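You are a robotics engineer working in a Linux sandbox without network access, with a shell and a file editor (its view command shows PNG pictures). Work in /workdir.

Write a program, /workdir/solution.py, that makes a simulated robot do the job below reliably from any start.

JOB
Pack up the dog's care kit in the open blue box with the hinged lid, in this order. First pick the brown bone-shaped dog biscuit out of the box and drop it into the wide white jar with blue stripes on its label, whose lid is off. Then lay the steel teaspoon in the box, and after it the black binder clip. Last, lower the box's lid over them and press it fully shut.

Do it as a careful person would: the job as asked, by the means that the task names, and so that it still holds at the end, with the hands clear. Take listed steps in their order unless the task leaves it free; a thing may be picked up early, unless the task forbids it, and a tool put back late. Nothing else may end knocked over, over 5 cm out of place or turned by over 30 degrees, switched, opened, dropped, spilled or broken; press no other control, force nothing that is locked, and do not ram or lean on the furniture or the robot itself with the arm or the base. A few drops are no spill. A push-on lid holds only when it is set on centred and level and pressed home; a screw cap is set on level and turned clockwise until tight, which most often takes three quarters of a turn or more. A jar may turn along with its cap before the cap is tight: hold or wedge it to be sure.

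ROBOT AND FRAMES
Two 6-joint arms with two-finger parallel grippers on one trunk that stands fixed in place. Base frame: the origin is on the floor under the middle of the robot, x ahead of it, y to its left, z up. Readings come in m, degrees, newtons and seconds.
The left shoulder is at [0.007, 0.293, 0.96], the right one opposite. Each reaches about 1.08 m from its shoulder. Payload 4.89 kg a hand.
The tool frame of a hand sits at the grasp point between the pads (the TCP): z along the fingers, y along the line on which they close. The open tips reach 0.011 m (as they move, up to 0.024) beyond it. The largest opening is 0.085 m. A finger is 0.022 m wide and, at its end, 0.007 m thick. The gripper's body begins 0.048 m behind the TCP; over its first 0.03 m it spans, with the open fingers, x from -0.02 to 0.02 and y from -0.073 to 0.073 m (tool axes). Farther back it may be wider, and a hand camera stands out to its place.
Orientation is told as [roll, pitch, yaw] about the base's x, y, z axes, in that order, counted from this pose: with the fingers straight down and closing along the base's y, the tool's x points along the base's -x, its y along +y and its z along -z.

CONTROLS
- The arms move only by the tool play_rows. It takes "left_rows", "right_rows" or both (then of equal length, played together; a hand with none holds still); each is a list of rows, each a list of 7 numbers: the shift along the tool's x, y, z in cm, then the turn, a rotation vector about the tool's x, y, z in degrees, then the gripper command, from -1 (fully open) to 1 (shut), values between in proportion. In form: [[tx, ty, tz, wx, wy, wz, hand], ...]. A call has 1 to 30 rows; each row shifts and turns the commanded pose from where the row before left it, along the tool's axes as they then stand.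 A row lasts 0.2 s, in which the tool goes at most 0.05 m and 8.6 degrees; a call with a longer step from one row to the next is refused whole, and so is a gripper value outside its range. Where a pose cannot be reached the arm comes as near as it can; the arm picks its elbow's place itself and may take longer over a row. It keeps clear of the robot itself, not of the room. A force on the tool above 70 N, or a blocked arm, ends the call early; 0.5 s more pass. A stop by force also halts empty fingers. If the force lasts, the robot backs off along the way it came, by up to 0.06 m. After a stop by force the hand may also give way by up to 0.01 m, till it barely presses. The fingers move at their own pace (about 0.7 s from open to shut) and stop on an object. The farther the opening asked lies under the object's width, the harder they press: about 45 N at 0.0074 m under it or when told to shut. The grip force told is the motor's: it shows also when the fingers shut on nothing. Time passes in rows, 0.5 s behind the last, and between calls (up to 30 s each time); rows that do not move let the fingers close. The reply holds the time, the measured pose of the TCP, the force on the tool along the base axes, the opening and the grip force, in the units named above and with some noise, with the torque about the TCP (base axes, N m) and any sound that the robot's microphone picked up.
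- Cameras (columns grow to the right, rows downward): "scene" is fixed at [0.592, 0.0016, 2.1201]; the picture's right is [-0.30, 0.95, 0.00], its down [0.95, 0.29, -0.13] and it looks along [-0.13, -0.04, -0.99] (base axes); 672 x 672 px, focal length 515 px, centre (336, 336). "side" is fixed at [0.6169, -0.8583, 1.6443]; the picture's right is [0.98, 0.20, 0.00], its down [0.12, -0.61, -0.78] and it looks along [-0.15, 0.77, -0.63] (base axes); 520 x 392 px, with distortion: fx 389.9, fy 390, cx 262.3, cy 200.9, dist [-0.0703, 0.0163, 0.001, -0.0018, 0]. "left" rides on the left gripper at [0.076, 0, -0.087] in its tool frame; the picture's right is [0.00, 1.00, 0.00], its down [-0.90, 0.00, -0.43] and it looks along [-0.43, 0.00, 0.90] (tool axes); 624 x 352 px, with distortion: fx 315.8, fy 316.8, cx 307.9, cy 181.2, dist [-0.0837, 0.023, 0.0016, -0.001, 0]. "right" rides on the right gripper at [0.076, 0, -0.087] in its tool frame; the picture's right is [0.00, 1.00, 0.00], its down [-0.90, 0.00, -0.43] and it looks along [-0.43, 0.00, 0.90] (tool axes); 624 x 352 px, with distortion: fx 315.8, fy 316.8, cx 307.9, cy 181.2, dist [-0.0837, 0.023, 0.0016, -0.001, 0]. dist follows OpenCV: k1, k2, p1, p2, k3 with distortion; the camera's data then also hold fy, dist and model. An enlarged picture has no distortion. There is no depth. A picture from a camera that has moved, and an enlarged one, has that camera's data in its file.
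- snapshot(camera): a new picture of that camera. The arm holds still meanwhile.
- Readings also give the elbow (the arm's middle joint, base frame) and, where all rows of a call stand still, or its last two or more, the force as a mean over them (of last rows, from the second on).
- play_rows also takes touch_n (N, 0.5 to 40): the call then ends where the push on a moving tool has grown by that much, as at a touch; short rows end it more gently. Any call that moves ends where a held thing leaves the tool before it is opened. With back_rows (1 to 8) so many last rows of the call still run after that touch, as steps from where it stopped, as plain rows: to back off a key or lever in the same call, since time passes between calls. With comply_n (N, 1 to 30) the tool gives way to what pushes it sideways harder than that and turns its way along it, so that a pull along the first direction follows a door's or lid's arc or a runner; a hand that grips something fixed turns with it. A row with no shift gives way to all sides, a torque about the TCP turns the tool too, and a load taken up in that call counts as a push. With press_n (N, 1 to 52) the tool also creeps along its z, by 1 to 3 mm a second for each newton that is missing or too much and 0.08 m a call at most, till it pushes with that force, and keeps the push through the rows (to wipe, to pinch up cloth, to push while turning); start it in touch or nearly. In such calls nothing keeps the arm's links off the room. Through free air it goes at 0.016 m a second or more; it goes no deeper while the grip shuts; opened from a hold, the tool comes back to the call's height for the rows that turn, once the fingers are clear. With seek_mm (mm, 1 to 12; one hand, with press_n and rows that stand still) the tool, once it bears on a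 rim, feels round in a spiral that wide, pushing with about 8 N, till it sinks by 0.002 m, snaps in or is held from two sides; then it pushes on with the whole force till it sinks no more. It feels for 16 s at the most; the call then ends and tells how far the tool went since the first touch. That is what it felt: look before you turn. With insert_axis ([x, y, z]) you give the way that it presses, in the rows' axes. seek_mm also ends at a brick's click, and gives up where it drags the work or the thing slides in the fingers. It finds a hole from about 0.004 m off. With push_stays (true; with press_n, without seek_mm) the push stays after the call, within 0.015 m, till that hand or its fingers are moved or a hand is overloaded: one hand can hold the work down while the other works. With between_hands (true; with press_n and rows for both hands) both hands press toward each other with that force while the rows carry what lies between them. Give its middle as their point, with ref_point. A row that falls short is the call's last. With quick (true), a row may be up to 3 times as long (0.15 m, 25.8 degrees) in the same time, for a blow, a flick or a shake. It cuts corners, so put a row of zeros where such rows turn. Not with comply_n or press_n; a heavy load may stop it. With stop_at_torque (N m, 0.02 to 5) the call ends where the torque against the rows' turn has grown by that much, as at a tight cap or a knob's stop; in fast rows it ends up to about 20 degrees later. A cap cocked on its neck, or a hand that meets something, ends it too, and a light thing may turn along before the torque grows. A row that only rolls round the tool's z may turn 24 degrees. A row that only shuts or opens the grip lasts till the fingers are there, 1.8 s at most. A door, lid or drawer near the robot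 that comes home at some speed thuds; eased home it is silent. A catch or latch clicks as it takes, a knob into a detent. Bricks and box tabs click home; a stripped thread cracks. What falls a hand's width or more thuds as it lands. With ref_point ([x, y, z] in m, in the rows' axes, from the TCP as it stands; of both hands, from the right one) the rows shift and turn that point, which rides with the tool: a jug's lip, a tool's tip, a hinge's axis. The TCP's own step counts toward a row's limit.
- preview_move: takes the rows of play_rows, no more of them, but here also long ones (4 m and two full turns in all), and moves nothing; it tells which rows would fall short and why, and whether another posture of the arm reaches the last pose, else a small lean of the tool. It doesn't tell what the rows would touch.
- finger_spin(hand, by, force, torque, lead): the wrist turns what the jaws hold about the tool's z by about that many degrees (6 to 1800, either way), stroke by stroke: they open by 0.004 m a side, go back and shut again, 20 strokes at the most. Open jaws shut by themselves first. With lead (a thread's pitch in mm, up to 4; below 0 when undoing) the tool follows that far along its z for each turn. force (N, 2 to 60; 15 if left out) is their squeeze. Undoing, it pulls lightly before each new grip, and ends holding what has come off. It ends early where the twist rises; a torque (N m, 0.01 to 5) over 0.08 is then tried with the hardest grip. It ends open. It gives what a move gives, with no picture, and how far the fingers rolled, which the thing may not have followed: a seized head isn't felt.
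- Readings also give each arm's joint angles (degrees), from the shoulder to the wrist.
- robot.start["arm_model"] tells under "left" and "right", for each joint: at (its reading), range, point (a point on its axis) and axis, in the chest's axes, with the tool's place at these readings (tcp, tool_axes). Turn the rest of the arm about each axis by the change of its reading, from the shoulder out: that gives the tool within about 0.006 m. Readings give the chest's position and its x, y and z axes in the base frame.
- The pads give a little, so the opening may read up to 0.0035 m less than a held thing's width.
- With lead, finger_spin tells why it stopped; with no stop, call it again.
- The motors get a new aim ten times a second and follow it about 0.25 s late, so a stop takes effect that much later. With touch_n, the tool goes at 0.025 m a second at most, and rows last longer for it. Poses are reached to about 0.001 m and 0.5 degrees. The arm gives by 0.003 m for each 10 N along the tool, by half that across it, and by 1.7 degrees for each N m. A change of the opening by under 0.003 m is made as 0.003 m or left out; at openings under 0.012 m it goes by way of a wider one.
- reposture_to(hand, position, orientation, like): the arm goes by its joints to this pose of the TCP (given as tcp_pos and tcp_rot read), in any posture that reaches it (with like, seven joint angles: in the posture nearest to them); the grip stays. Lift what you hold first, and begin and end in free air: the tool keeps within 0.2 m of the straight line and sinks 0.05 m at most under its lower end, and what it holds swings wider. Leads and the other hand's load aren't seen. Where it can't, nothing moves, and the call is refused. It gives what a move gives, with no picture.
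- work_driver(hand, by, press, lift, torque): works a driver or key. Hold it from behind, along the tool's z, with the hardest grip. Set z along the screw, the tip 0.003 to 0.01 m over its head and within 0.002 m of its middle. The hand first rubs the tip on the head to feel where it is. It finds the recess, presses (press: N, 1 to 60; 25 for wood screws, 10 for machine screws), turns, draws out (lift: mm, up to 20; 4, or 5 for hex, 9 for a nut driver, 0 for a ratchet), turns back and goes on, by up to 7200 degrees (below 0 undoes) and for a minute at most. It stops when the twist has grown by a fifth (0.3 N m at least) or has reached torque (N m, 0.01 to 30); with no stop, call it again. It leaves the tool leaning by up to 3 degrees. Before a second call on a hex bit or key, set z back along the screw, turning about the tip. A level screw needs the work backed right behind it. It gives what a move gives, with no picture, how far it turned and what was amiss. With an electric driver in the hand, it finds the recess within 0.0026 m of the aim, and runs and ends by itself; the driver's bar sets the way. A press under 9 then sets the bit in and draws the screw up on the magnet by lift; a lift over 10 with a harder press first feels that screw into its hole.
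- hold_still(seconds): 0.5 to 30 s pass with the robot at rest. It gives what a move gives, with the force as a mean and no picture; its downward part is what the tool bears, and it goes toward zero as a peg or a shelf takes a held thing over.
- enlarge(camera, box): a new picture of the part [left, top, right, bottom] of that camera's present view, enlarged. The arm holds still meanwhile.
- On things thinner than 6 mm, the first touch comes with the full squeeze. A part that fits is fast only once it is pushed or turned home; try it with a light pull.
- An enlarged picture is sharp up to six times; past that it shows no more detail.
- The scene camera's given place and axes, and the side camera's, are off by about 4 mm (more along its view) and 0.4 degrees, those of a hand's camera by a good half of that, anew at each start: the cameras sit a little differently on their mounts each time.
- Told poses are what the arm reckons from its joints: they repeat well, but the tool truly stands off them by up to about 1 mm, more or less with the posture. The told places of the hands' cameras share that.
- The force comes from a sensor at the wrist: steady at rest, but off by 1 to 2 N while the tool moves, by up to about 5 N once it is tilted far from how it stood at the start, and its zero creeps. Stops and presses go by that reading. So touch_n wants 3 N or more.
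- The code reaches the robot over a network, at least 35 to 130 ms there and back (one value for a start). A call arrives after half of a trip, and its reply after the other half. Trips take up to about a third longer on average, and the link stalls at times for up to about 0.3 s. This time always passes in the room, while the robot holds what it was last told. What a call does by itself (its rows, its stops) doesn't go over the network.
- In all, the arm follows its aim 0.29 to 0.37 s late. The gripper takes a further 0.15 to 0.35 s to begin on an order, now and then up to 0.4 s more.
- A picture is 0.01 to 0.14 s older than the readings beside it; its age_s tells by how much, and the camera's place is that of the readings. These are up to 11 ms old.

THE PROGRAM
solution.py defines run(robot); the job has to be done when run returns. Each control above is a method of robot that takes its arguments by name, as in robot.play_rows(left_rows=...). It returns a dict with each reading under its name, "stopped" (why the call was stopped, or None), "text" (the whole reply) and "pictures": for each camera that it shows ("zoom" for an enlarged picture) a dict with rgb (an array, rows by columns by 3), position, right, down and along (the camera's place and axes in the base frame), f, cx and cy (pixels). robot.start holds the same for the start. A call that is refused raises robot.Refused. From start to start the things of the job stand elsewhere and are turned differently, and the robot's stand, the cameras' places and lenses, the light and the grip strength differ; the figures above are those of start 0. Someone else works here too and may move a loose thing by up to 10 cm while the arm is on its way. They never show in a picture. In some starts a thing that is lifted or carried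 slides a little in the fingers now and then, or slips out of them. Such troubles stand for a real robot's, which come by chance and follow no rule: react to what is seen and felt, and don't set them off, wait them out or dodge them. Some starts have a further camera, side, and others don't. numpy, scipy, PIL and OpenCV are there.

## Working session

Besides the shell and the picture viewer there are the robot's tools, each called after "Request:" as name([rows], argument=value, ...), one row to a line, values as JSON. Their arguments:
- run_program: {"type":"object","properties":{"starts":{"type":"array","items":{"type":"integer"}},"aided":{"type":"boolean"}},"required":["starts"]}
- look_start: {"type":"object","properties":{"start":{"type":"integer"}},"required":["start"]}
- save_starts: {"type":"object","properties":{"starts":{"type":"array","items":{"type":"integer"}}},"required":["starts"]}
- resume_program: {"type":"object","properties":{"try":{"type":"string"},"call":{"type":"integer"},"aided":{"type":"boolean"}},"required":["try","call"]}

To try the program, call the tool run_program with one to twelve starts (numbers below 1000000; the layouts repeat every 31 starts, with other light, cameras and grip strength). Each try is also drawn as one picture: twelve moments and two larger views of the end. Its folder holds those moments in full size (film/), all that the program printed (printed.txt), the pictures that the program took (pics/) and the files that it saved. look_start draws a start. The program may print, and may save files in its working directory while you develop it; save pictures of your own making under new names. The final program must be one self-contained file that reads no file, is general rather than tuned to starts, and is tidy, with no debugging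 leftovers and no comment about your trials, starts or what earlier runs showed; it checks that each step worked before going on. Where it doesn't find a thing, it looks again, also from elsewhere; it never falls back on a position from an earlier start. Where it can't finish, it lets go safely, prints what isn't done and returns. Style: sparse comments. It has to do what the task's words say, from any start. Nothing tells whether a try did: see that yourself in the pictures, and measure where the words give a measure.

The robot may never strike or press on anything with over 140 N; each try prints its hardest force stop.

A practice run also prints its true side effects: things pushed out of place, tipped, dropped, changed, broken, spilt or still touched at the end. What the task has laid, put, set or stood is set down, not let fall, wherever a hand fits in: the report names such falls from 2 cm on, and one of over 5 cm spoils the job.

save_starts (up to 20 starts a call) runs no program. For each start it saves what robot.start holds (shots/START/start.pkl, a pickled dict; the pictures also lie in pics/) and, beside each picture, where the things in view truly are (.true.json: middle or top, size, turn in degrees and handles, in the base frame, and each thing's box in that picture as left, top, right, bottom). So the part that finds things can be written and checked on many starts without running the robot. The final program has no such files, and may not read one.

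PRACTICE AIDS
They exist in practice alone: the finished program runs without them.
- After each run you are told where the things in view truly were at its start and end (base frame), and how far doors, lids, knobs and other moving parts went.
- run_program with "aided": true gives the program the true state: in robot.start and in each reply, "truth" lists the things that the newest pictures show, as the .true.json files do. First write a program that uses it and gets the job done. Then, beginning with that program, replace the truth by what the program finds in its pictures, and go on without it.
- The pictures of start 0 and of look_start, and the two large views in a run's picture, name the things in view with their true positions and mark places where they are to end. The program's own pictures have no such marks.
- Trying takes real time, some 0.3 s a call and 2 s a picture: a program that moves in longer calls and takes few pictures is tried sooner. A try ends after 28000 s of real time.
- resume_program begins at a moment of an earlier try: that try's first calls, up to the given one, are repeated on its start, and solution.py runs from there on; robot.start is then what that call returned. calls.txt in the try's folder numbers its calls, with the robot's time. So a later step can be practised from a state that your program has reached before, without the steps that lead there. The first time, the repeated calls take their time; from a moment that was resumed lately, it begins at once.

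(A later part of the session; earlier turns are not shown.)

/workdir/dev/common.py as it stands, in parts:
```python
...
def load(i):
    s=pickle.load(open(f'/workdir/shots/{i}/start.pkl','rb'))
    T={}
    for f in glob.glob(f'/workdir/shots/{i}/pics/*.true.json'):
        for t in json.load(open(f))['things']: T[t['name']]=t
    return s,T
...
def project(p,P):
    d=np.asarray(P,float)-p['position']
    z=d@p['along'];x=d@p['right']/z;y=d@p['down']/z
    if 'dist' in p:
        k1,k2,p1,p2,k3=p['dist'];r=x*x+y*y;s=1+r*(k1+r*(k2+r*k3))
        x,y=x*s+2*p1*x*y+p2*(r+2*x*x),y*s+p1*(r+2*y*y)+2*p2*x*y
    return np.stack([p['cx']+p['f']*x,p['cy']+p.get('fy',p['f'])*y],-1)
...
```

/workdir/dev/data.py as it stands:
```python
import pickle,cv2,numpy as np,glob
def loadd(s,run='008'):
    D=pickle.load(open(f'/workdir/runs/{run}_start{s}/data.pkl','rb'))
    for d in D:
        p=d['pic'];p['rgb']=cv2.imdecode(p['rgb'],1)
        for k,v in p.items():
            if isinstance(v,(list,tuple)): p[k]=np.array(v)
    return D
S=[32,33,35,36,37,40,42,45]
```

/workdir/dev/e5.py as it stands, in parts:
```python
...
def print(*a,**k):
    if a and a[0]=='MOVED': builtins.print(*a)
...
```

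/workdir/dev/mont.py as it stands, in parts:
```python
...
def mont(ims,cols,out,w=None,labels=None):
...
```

View /tmp/m_p.png

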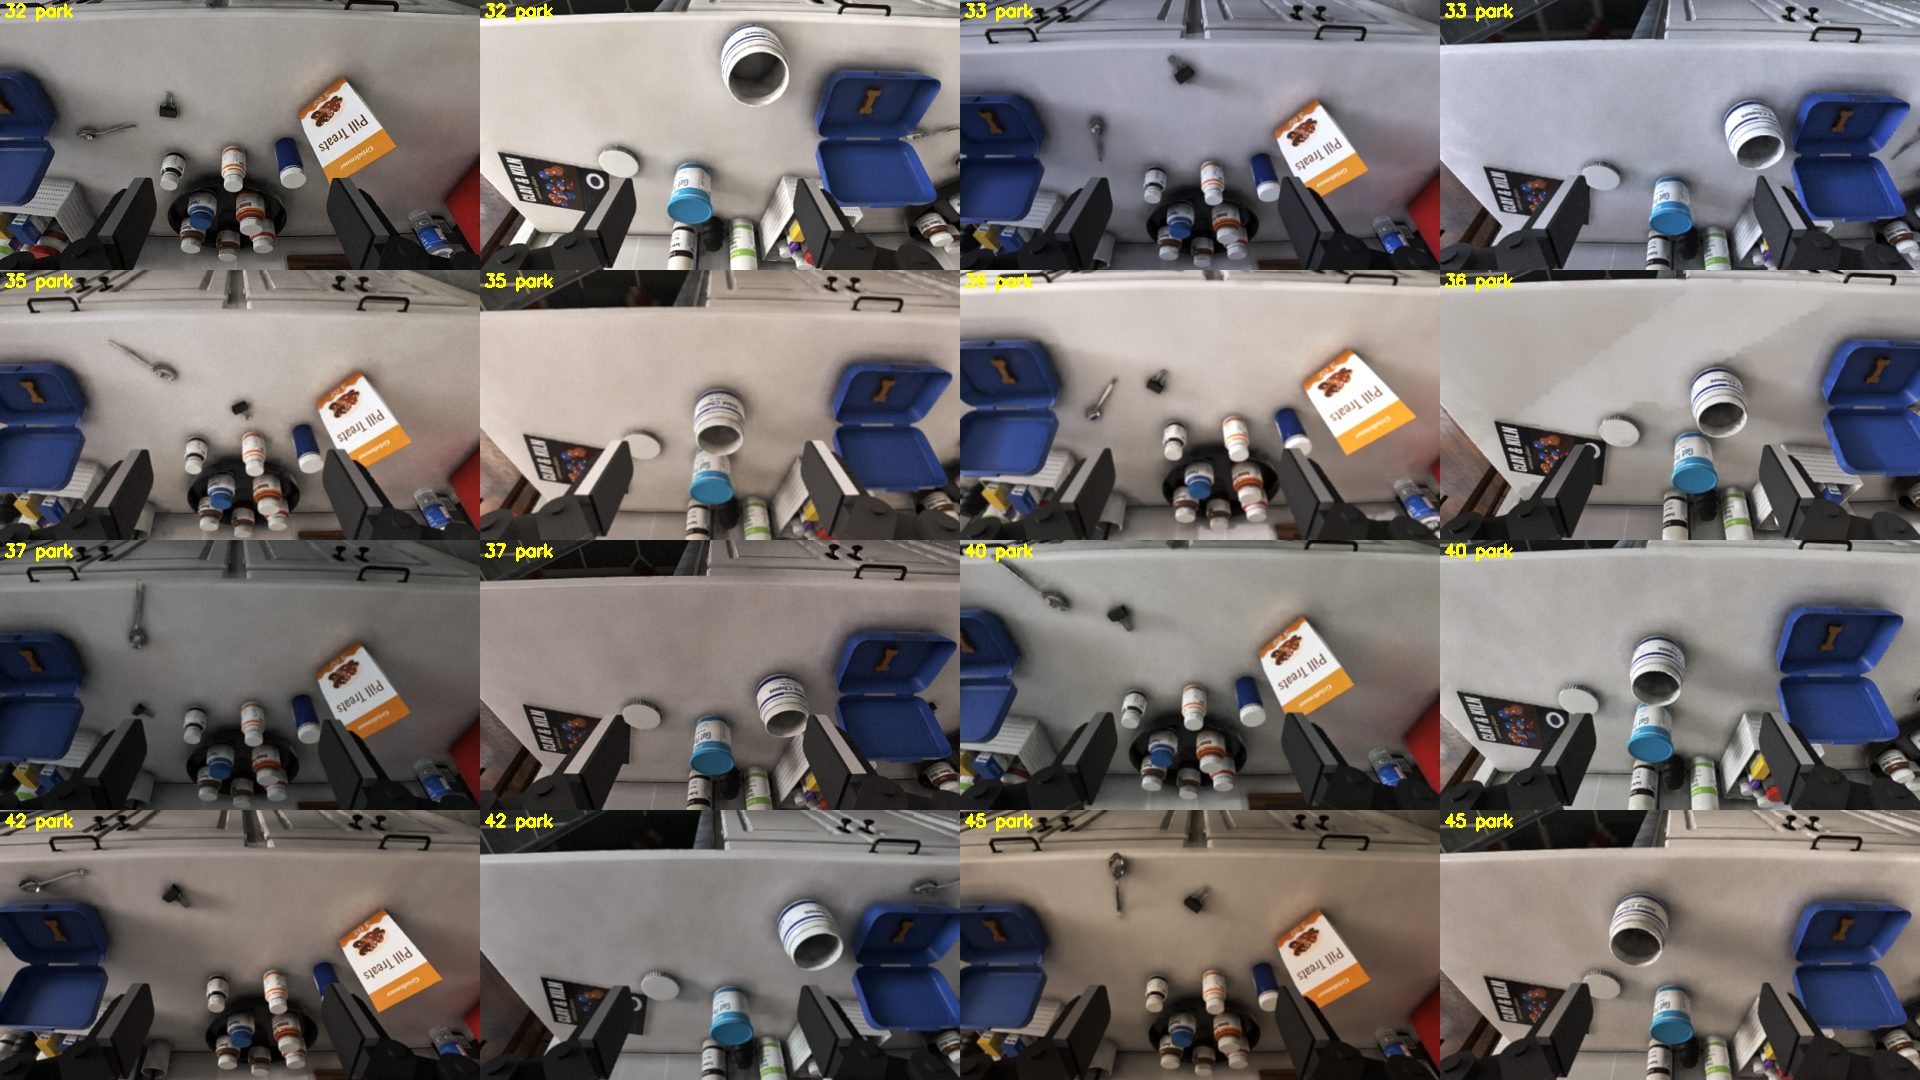

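View /tmp/m_b.png

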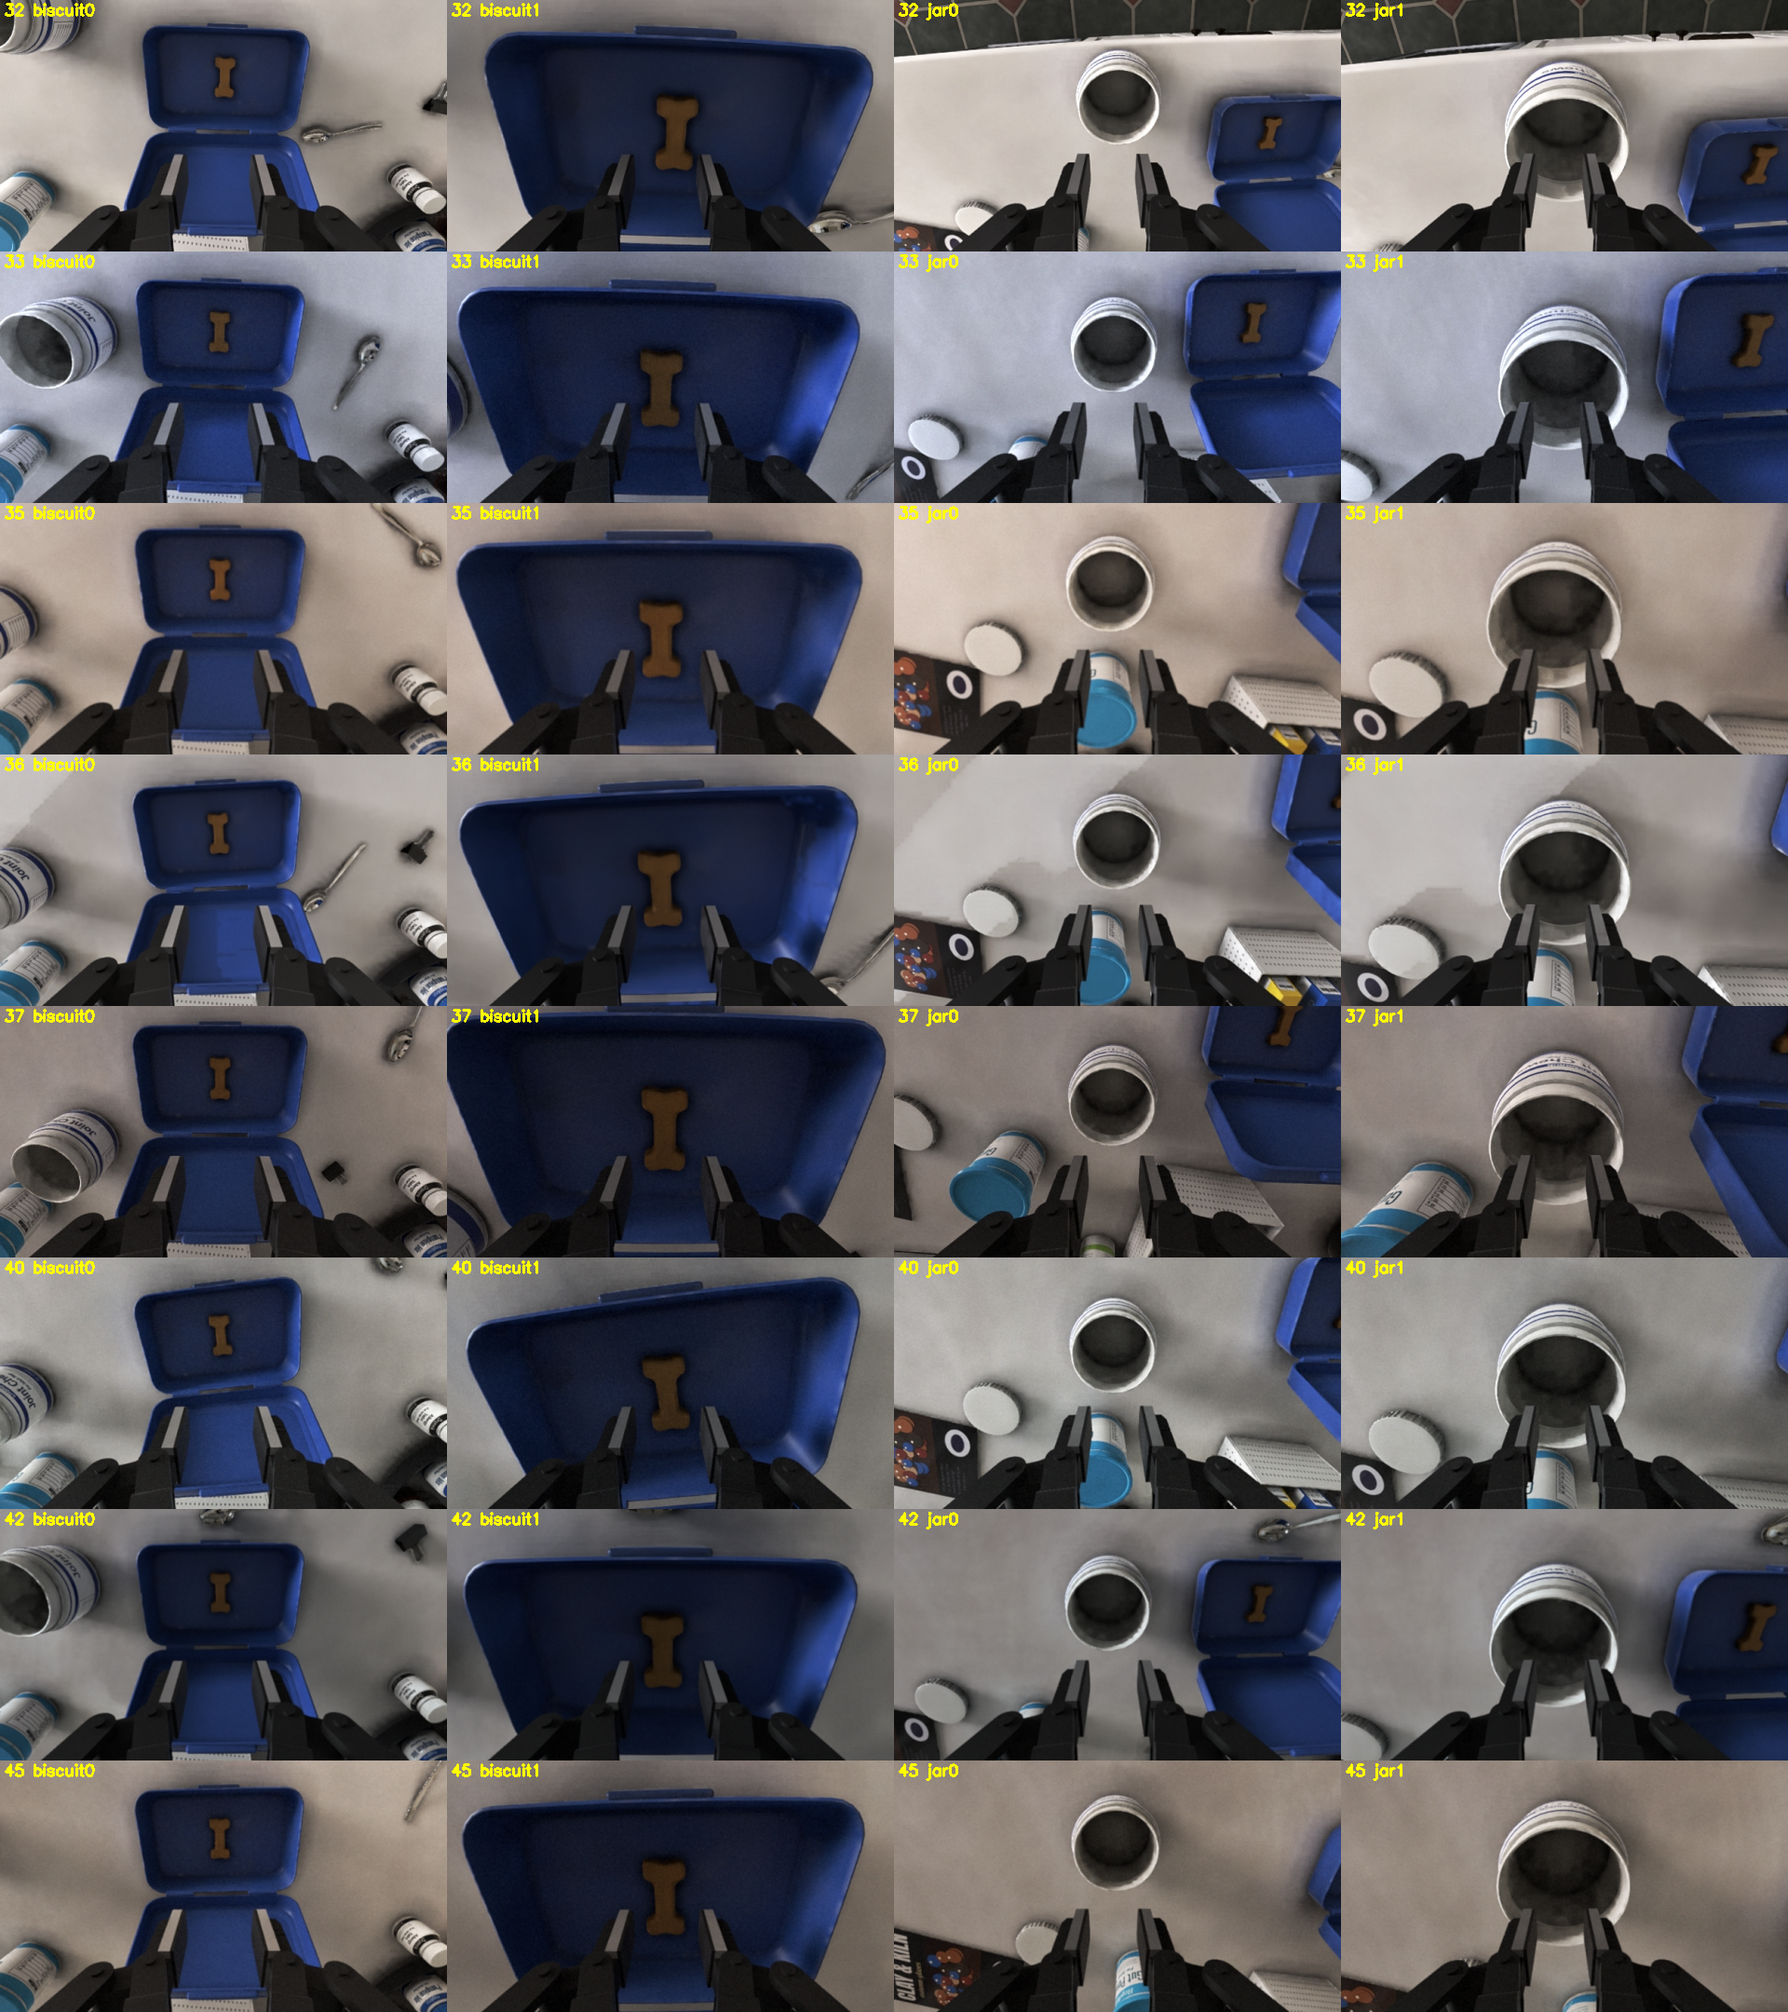

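View /tmp/m_s.png

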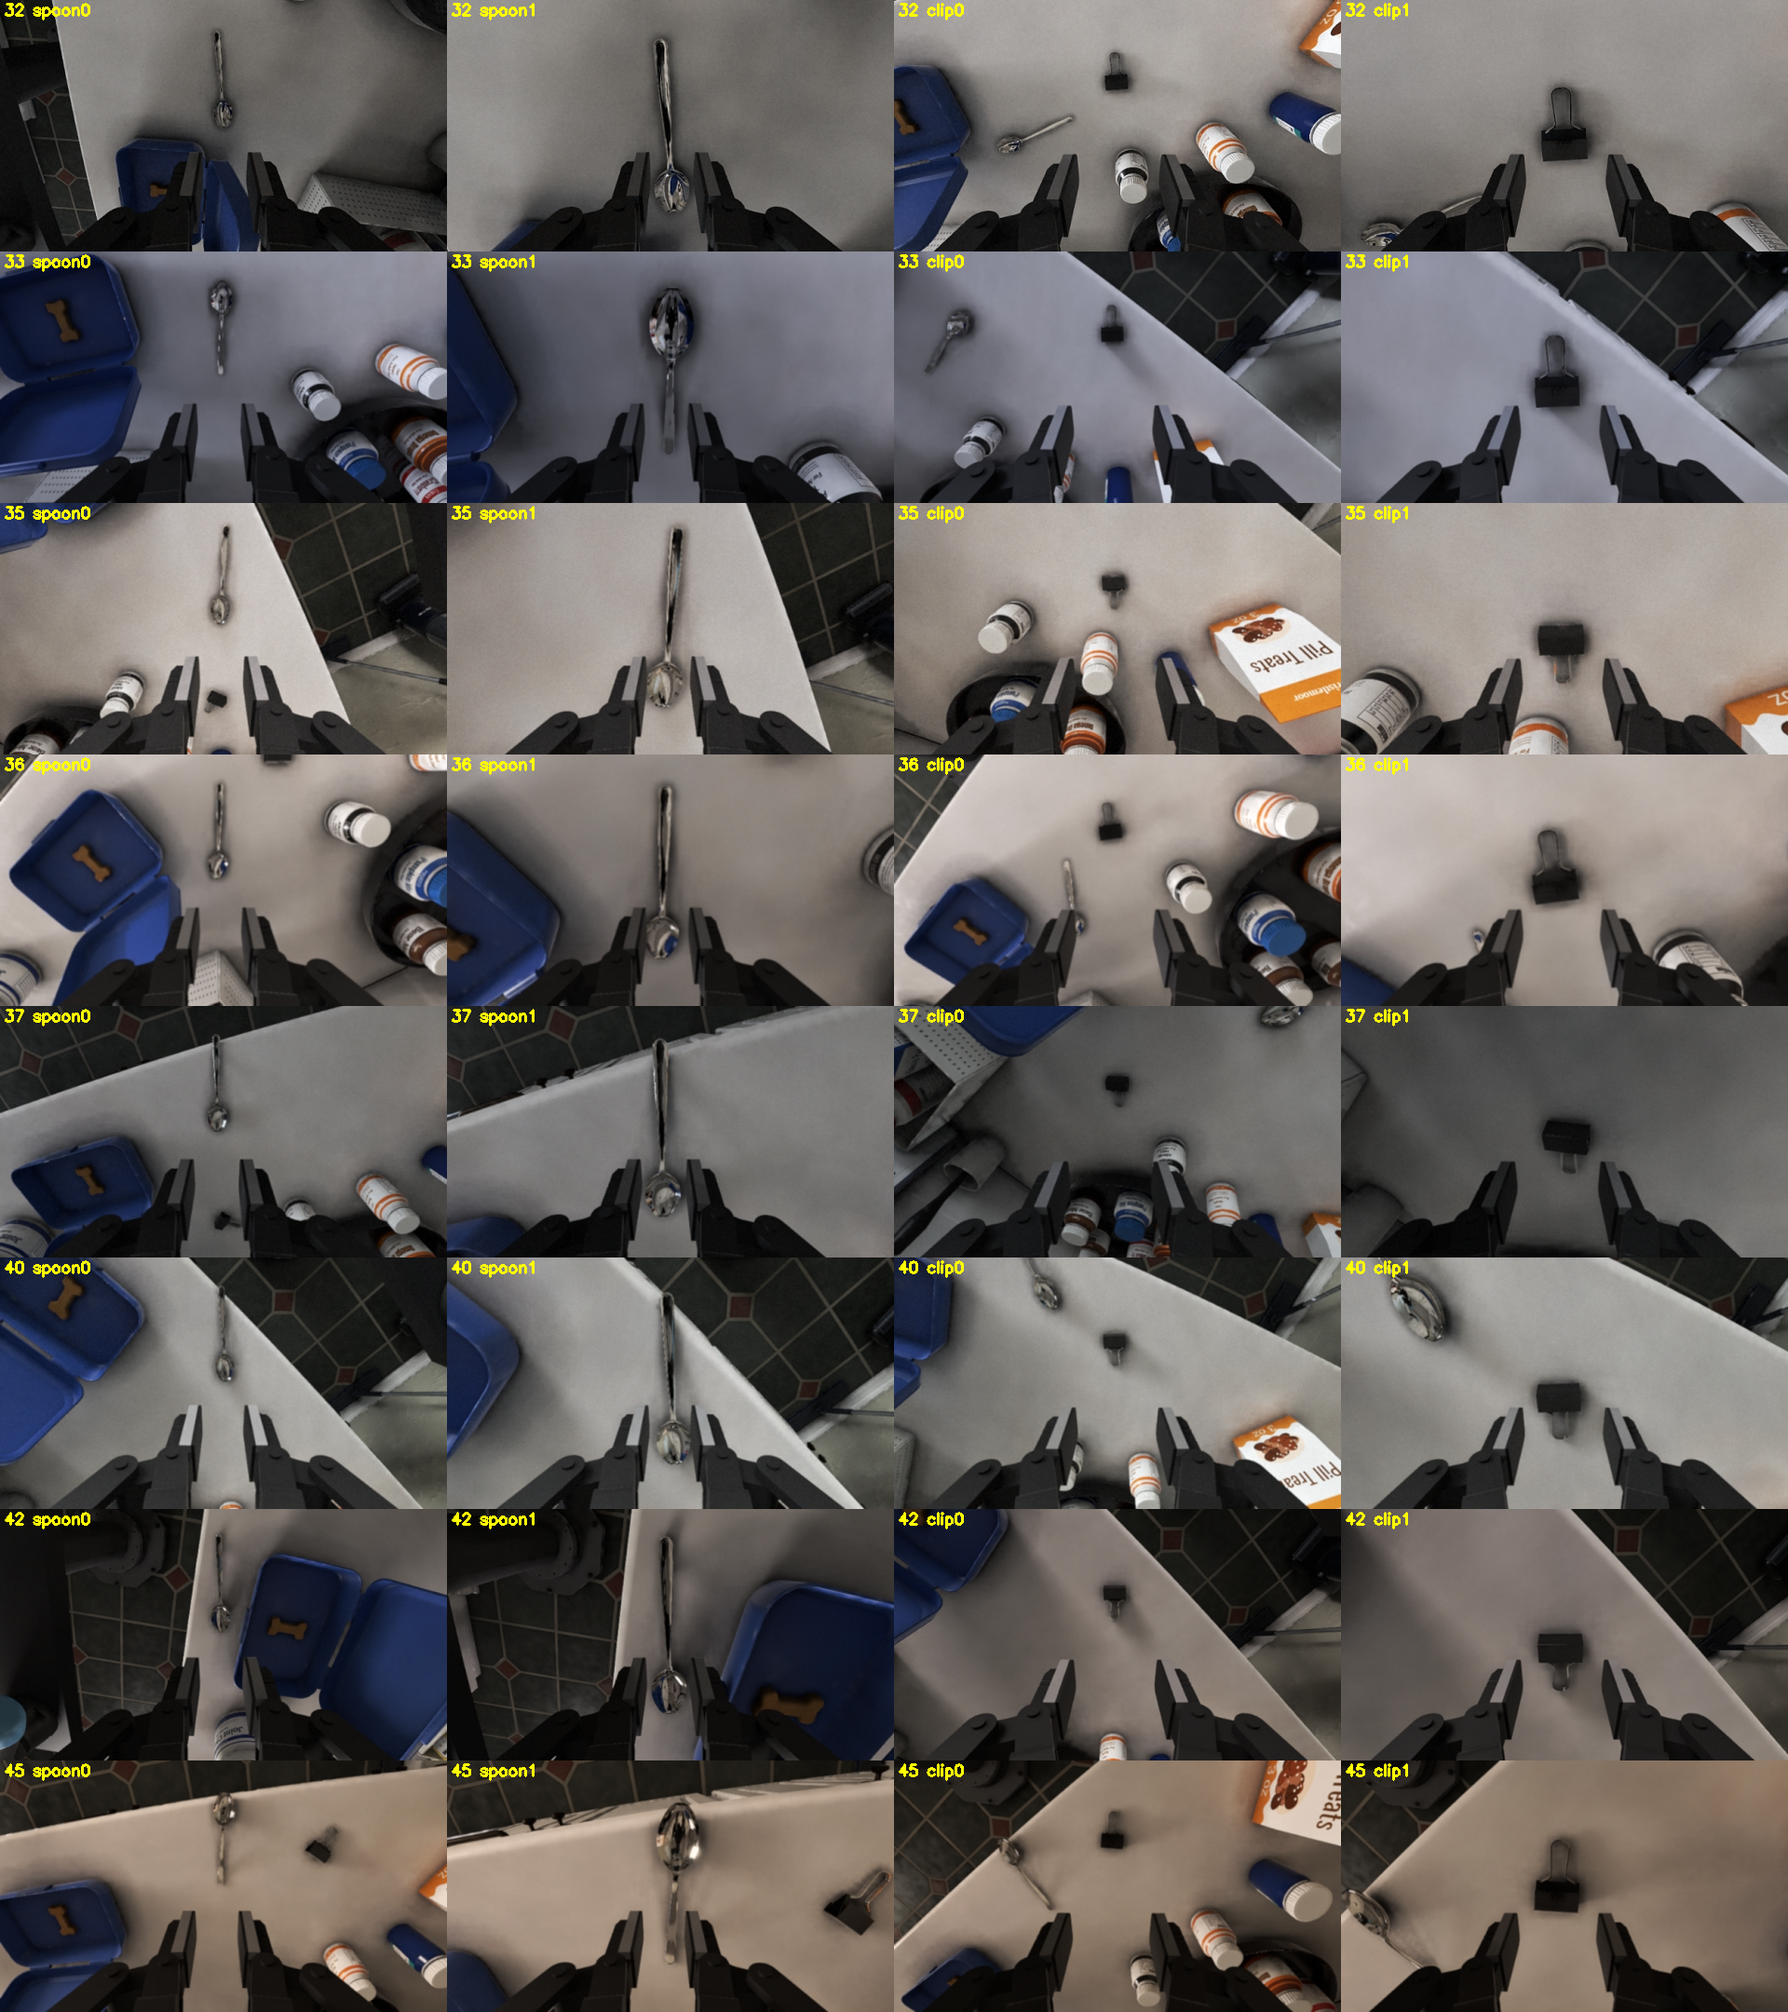

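```bash
cd /workdir; ls runs/007_start0/pics | grep -v json | tr '\n' ' '; python3 - <<'E'
import sys;sys.path.insert(0,'dev')
from data import *;from mont import mont
from common import *
import glob
D=loadd(32)
for k in ['lunch box','lunch box lid','chew jar','teaspoon','bag clip','dog biscuit']: print(D[-1]['truth'][k])
fs=sorted(glob.glob('runs/007_start0/pics/*_right.png')+glob.glob('runs/007_start0/pics/*_left.png'))
mont([cv2.imread(f) for f in fs],6,'/tmp/m7.png',320,[f.split('/')[-1][:-4] for f in fs])
ims=[]
for i in [0,3,7,12]:
    s,T=load(i);p=s['pictures']['scene'];c=project(p,np.array(s['left_tcp_pos'])+[0,0,0.1]).astype(int)
    print(i,s['left_tcp_pos'],s['right_tcp_pos'],s['left_tcp_rot'])
P=np.array([[load(i)[0][h+'_tcp_pos'] for h in('left','right')] for i in range(31)]);print(P.min(0),P.max(0))
print(load(0)[0]['arm_model']['left'])
E
```

```text
000_left.png 000_right.png 000_scene.png 000_side.png 003_scene.png 004_left.png 005_right.png 008_right.png 011_right.png 016_right.png 019_right.png 022_right.png 024_right.png 026_right.png 031_right.png 036_left.png 038_left.png 043_left.png 046_left.png 048_left.png 053_left.png 059_left.png 063_left.png 067_left.png 069_left.png 074_left.png 076_left.png 078_left.png 084_left.png 093_left.png 097_right.png 099_right.png 102_side.png 103_right.png 105_side.png 106_right.png 108_side.png 109_right.png 112_side.png 113_right.png 115_side.png 116_right.png 119_right.png 122_right.png 133_right.png 135_scene.png {'name': 'lunch box', 'centre': [0.57, -0.09, 0.936], 'size': [0.21, 0.138, 0.043], 'yaw': -90.0, 'tilt': 0, 'foot_top_z': [0.915, 0.958]}
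{'name': 'lunch box lid', 'centre': [0.682, -0.09, 1.025], 'handles': [[0.684, -0.09, 1.096]], 'moves': 'turns', 'axis': [0.0, 1.0, 0.0], 'pivot': [0.641, -0.09, 0.959], 'now': 105.0, 'shut_open': [0.0, 105.0]}
{'name': 'chew jar', 'centre': [0.481, -0.339, 0.966], 'size': [0.104, 0.104, 0.103], 'yaw': -118.0, 'tilt': 0, 'foot_top_z': [0.915, 1.018]}
{'name': 'teaspoon', 'centre': [0.652, 0.11, 0.922], 'size': [0.14, 0.029, 0.014], 'yaw': -81.0, 'tilt': 0, 'foot_top_z': [0.915, 0.929], 'handles': [[0.649, 0.129, 0.922]]}
{'name': 'bag clip', 'centre': [0.586, 0.261, 0.923], 'size': [0.032, 0.053, 0.017], 'yaw': 81.0, 'tilt': 0, 'foot_top_z': [0.915, 0.932]}
{'name': 'dog biscuit', 'centre': [0.57, -0.09, 0.925], 'size': [0.058, 0.028, 0.012], 'yaw': 0.0, 'tilt': 0, 'foot_top_z': [0.919, 0.931]}
0 [0.3571, 0.1514, 1.3099] [0.3702, -0.1176, 1.301] [0.0, 0.0, 0.0]
3 [0.4958, 0.2613, 1.2308] [0.3675, -0.124, 1.2947] [0.0, 0.0, 0.0]
7 [0.4274, 0.2063, 1.267] [0.4242, -0.2115, 1.2446] [0.0, 0.1, -0.1]
12 [0.3634, 0.1361, 1.269] [0.514, -0.2248, 1.2098] [0.0, 0.0, 0.0]
[[ 0.3367  0.0883  1.2082]
 [ 0.3332 -0.2713  1.2088]] [[ 0.5211  0.2613  1.3355]
 [ 0.514  -0.1065  1.3359]]
{'at': [22.58, -10.06, 0.0, 73.81, 63.78, 89.98, 22.6], 'range': [[-170.0, 170.0], [-95.0, 112.0], [0.0, 0.0], [2.0, 164.0], [-66.0, 273.0], [-170.0, 170.0], [-175.0, 175.0]], 'point': [[0.06, 0.42, 0.0], [0.007, 0.2926, 0.0], [0.007, 0.2926, 0.0], [-0.0112, 0.442, 0.4185], [0.3134, 0.3071, 0.5919], [0.2646, 0.1898, 0.5919], [0.357, 0.1514, 0.4919]], 'axis': [[0.0, 0.0, -1.0], [0.3839, 0.9234, 0.0], [0.0, 0.0, 0.0], [0.3839, 0.9234, 0.0], [-0.3839, -0.9234, 0.0], [0.9234, -0.3839, 0.0005], [-0.0003, 0.0005, 1.0]], 'slides': [False, False, False, False, False, False, False], 'tcp': [0.3571, 0.1513, 0.3499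], 'tool_axes': [[-1.0, -0.0003, -0.0003], [-0.0003, 1.0, -0.0005], [0.0003, -0.0005, -1.0]]}
```

View /tmp/m7.png

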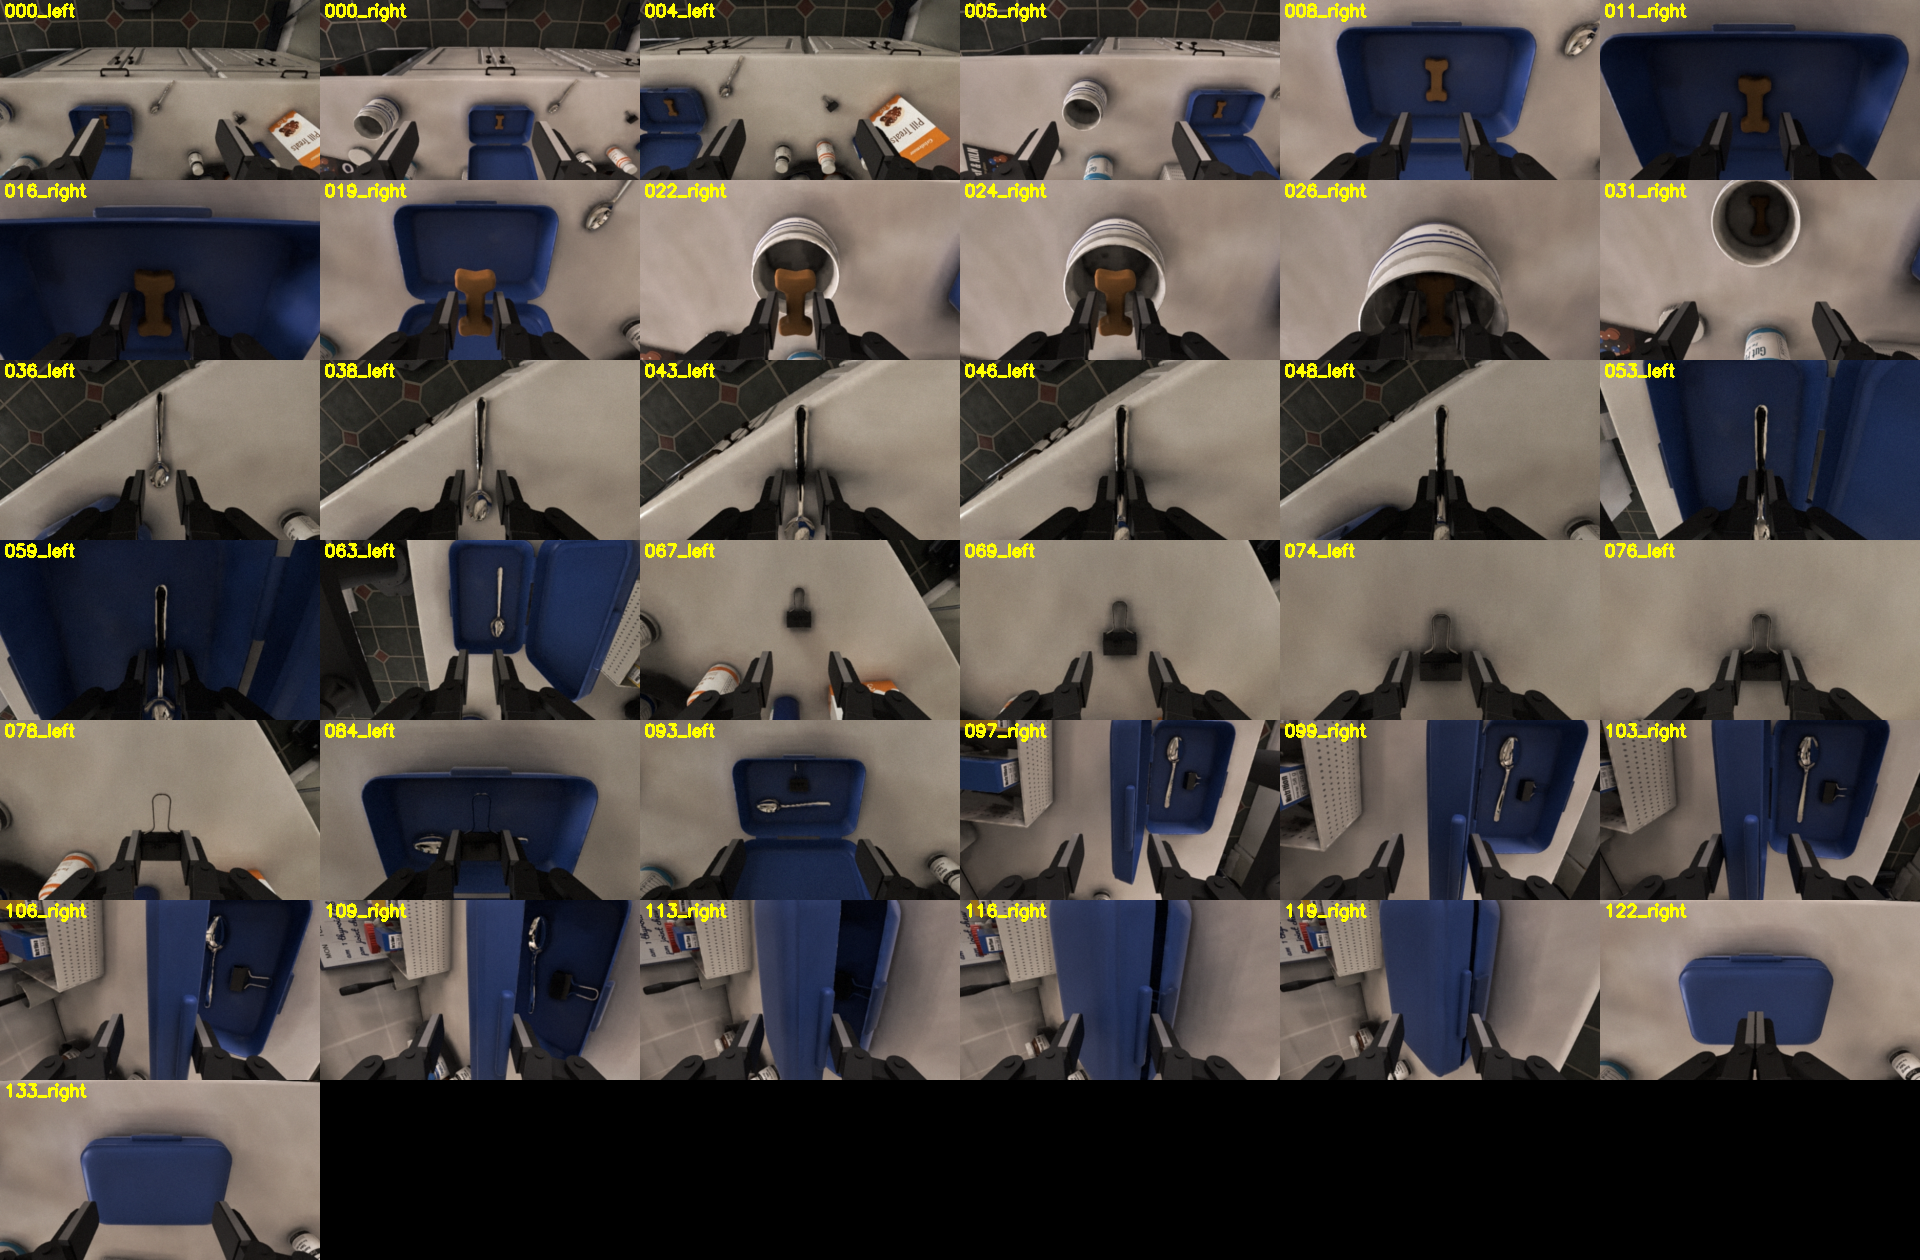

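```bash
cd /workdir; cat > /tmp/a.py <<'E'
import sys;sys.path.insert(0,'dev')
from data import *;from mont import mont
from common import *
ims=[]
def loc(p,c,yaw,z,L,W,res=0.0004):
    a,b=np.meshgrid(np.arange(-L,L,res),np.arange(-W,W,res))
    t=np.radians(yaw);X=c[0]+a*np.cos(t)-b*np.sin(t);Y=c[1]+a*np.sin(t)+b*np.cos(t)
    uv=project(p,np.stack([X,Y,np.full_like(X,z)],-1)).astype(np.float32)-0.5
    im=cv2.remap(p['rgb'],uv[...,0],uv[...,1],cv2.INTER_CUBIC)[...,::-1].copy()
    im=np.clip(im*1.4,0,255).astype(np.uint8)
    for g in np.arange(-L,L,0.01): im[::6,int((g+L)/res+.5)]=(0,255,0) if abs(g)>1e-4 else (0,0,255)
    for g in np.arange(-W,W,0.01): im[int((g+W)/res+.5),::6]=(0,255,0) if abs(g)>1e-4 else (0,0,255)
    return im
for s in S:
    D={d['tag']:d for d in loadd(s)}
    row=[]
    t=D['biscuit1']['truth']['dog biscuit'];row.append(loc(D['biscuit1']['pic'],t['centre'],t['yaw'],0.927,0.04,0.03))
    t=D['spoon1']['truth']['teaspoon'];row.append(loc(D['spoon1']['pic'],t['centre'],t['yaw'],0.922,0.08,0.03));row.append(loc(D['spoon0']['pic'],t['centre'],t['yaw'],0.922,0.08,0.03))
    t=D['clip1']['truth']['bag clip'];row.append(loc(D['clip1']['pic'],t['centre'],t['yaw']+90,0.922,0.04,0.03));row.append(loc(D['clip0']['pic'],t['centre'],t['yaw']+90,0.922,0.04,0.03))
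    ims.append(np.hstack(row))
cv2.imwrite('/tmp/a.png',np.vstack(ims))
E
python3 /tmp/a.py
```

```text
(no output)
```

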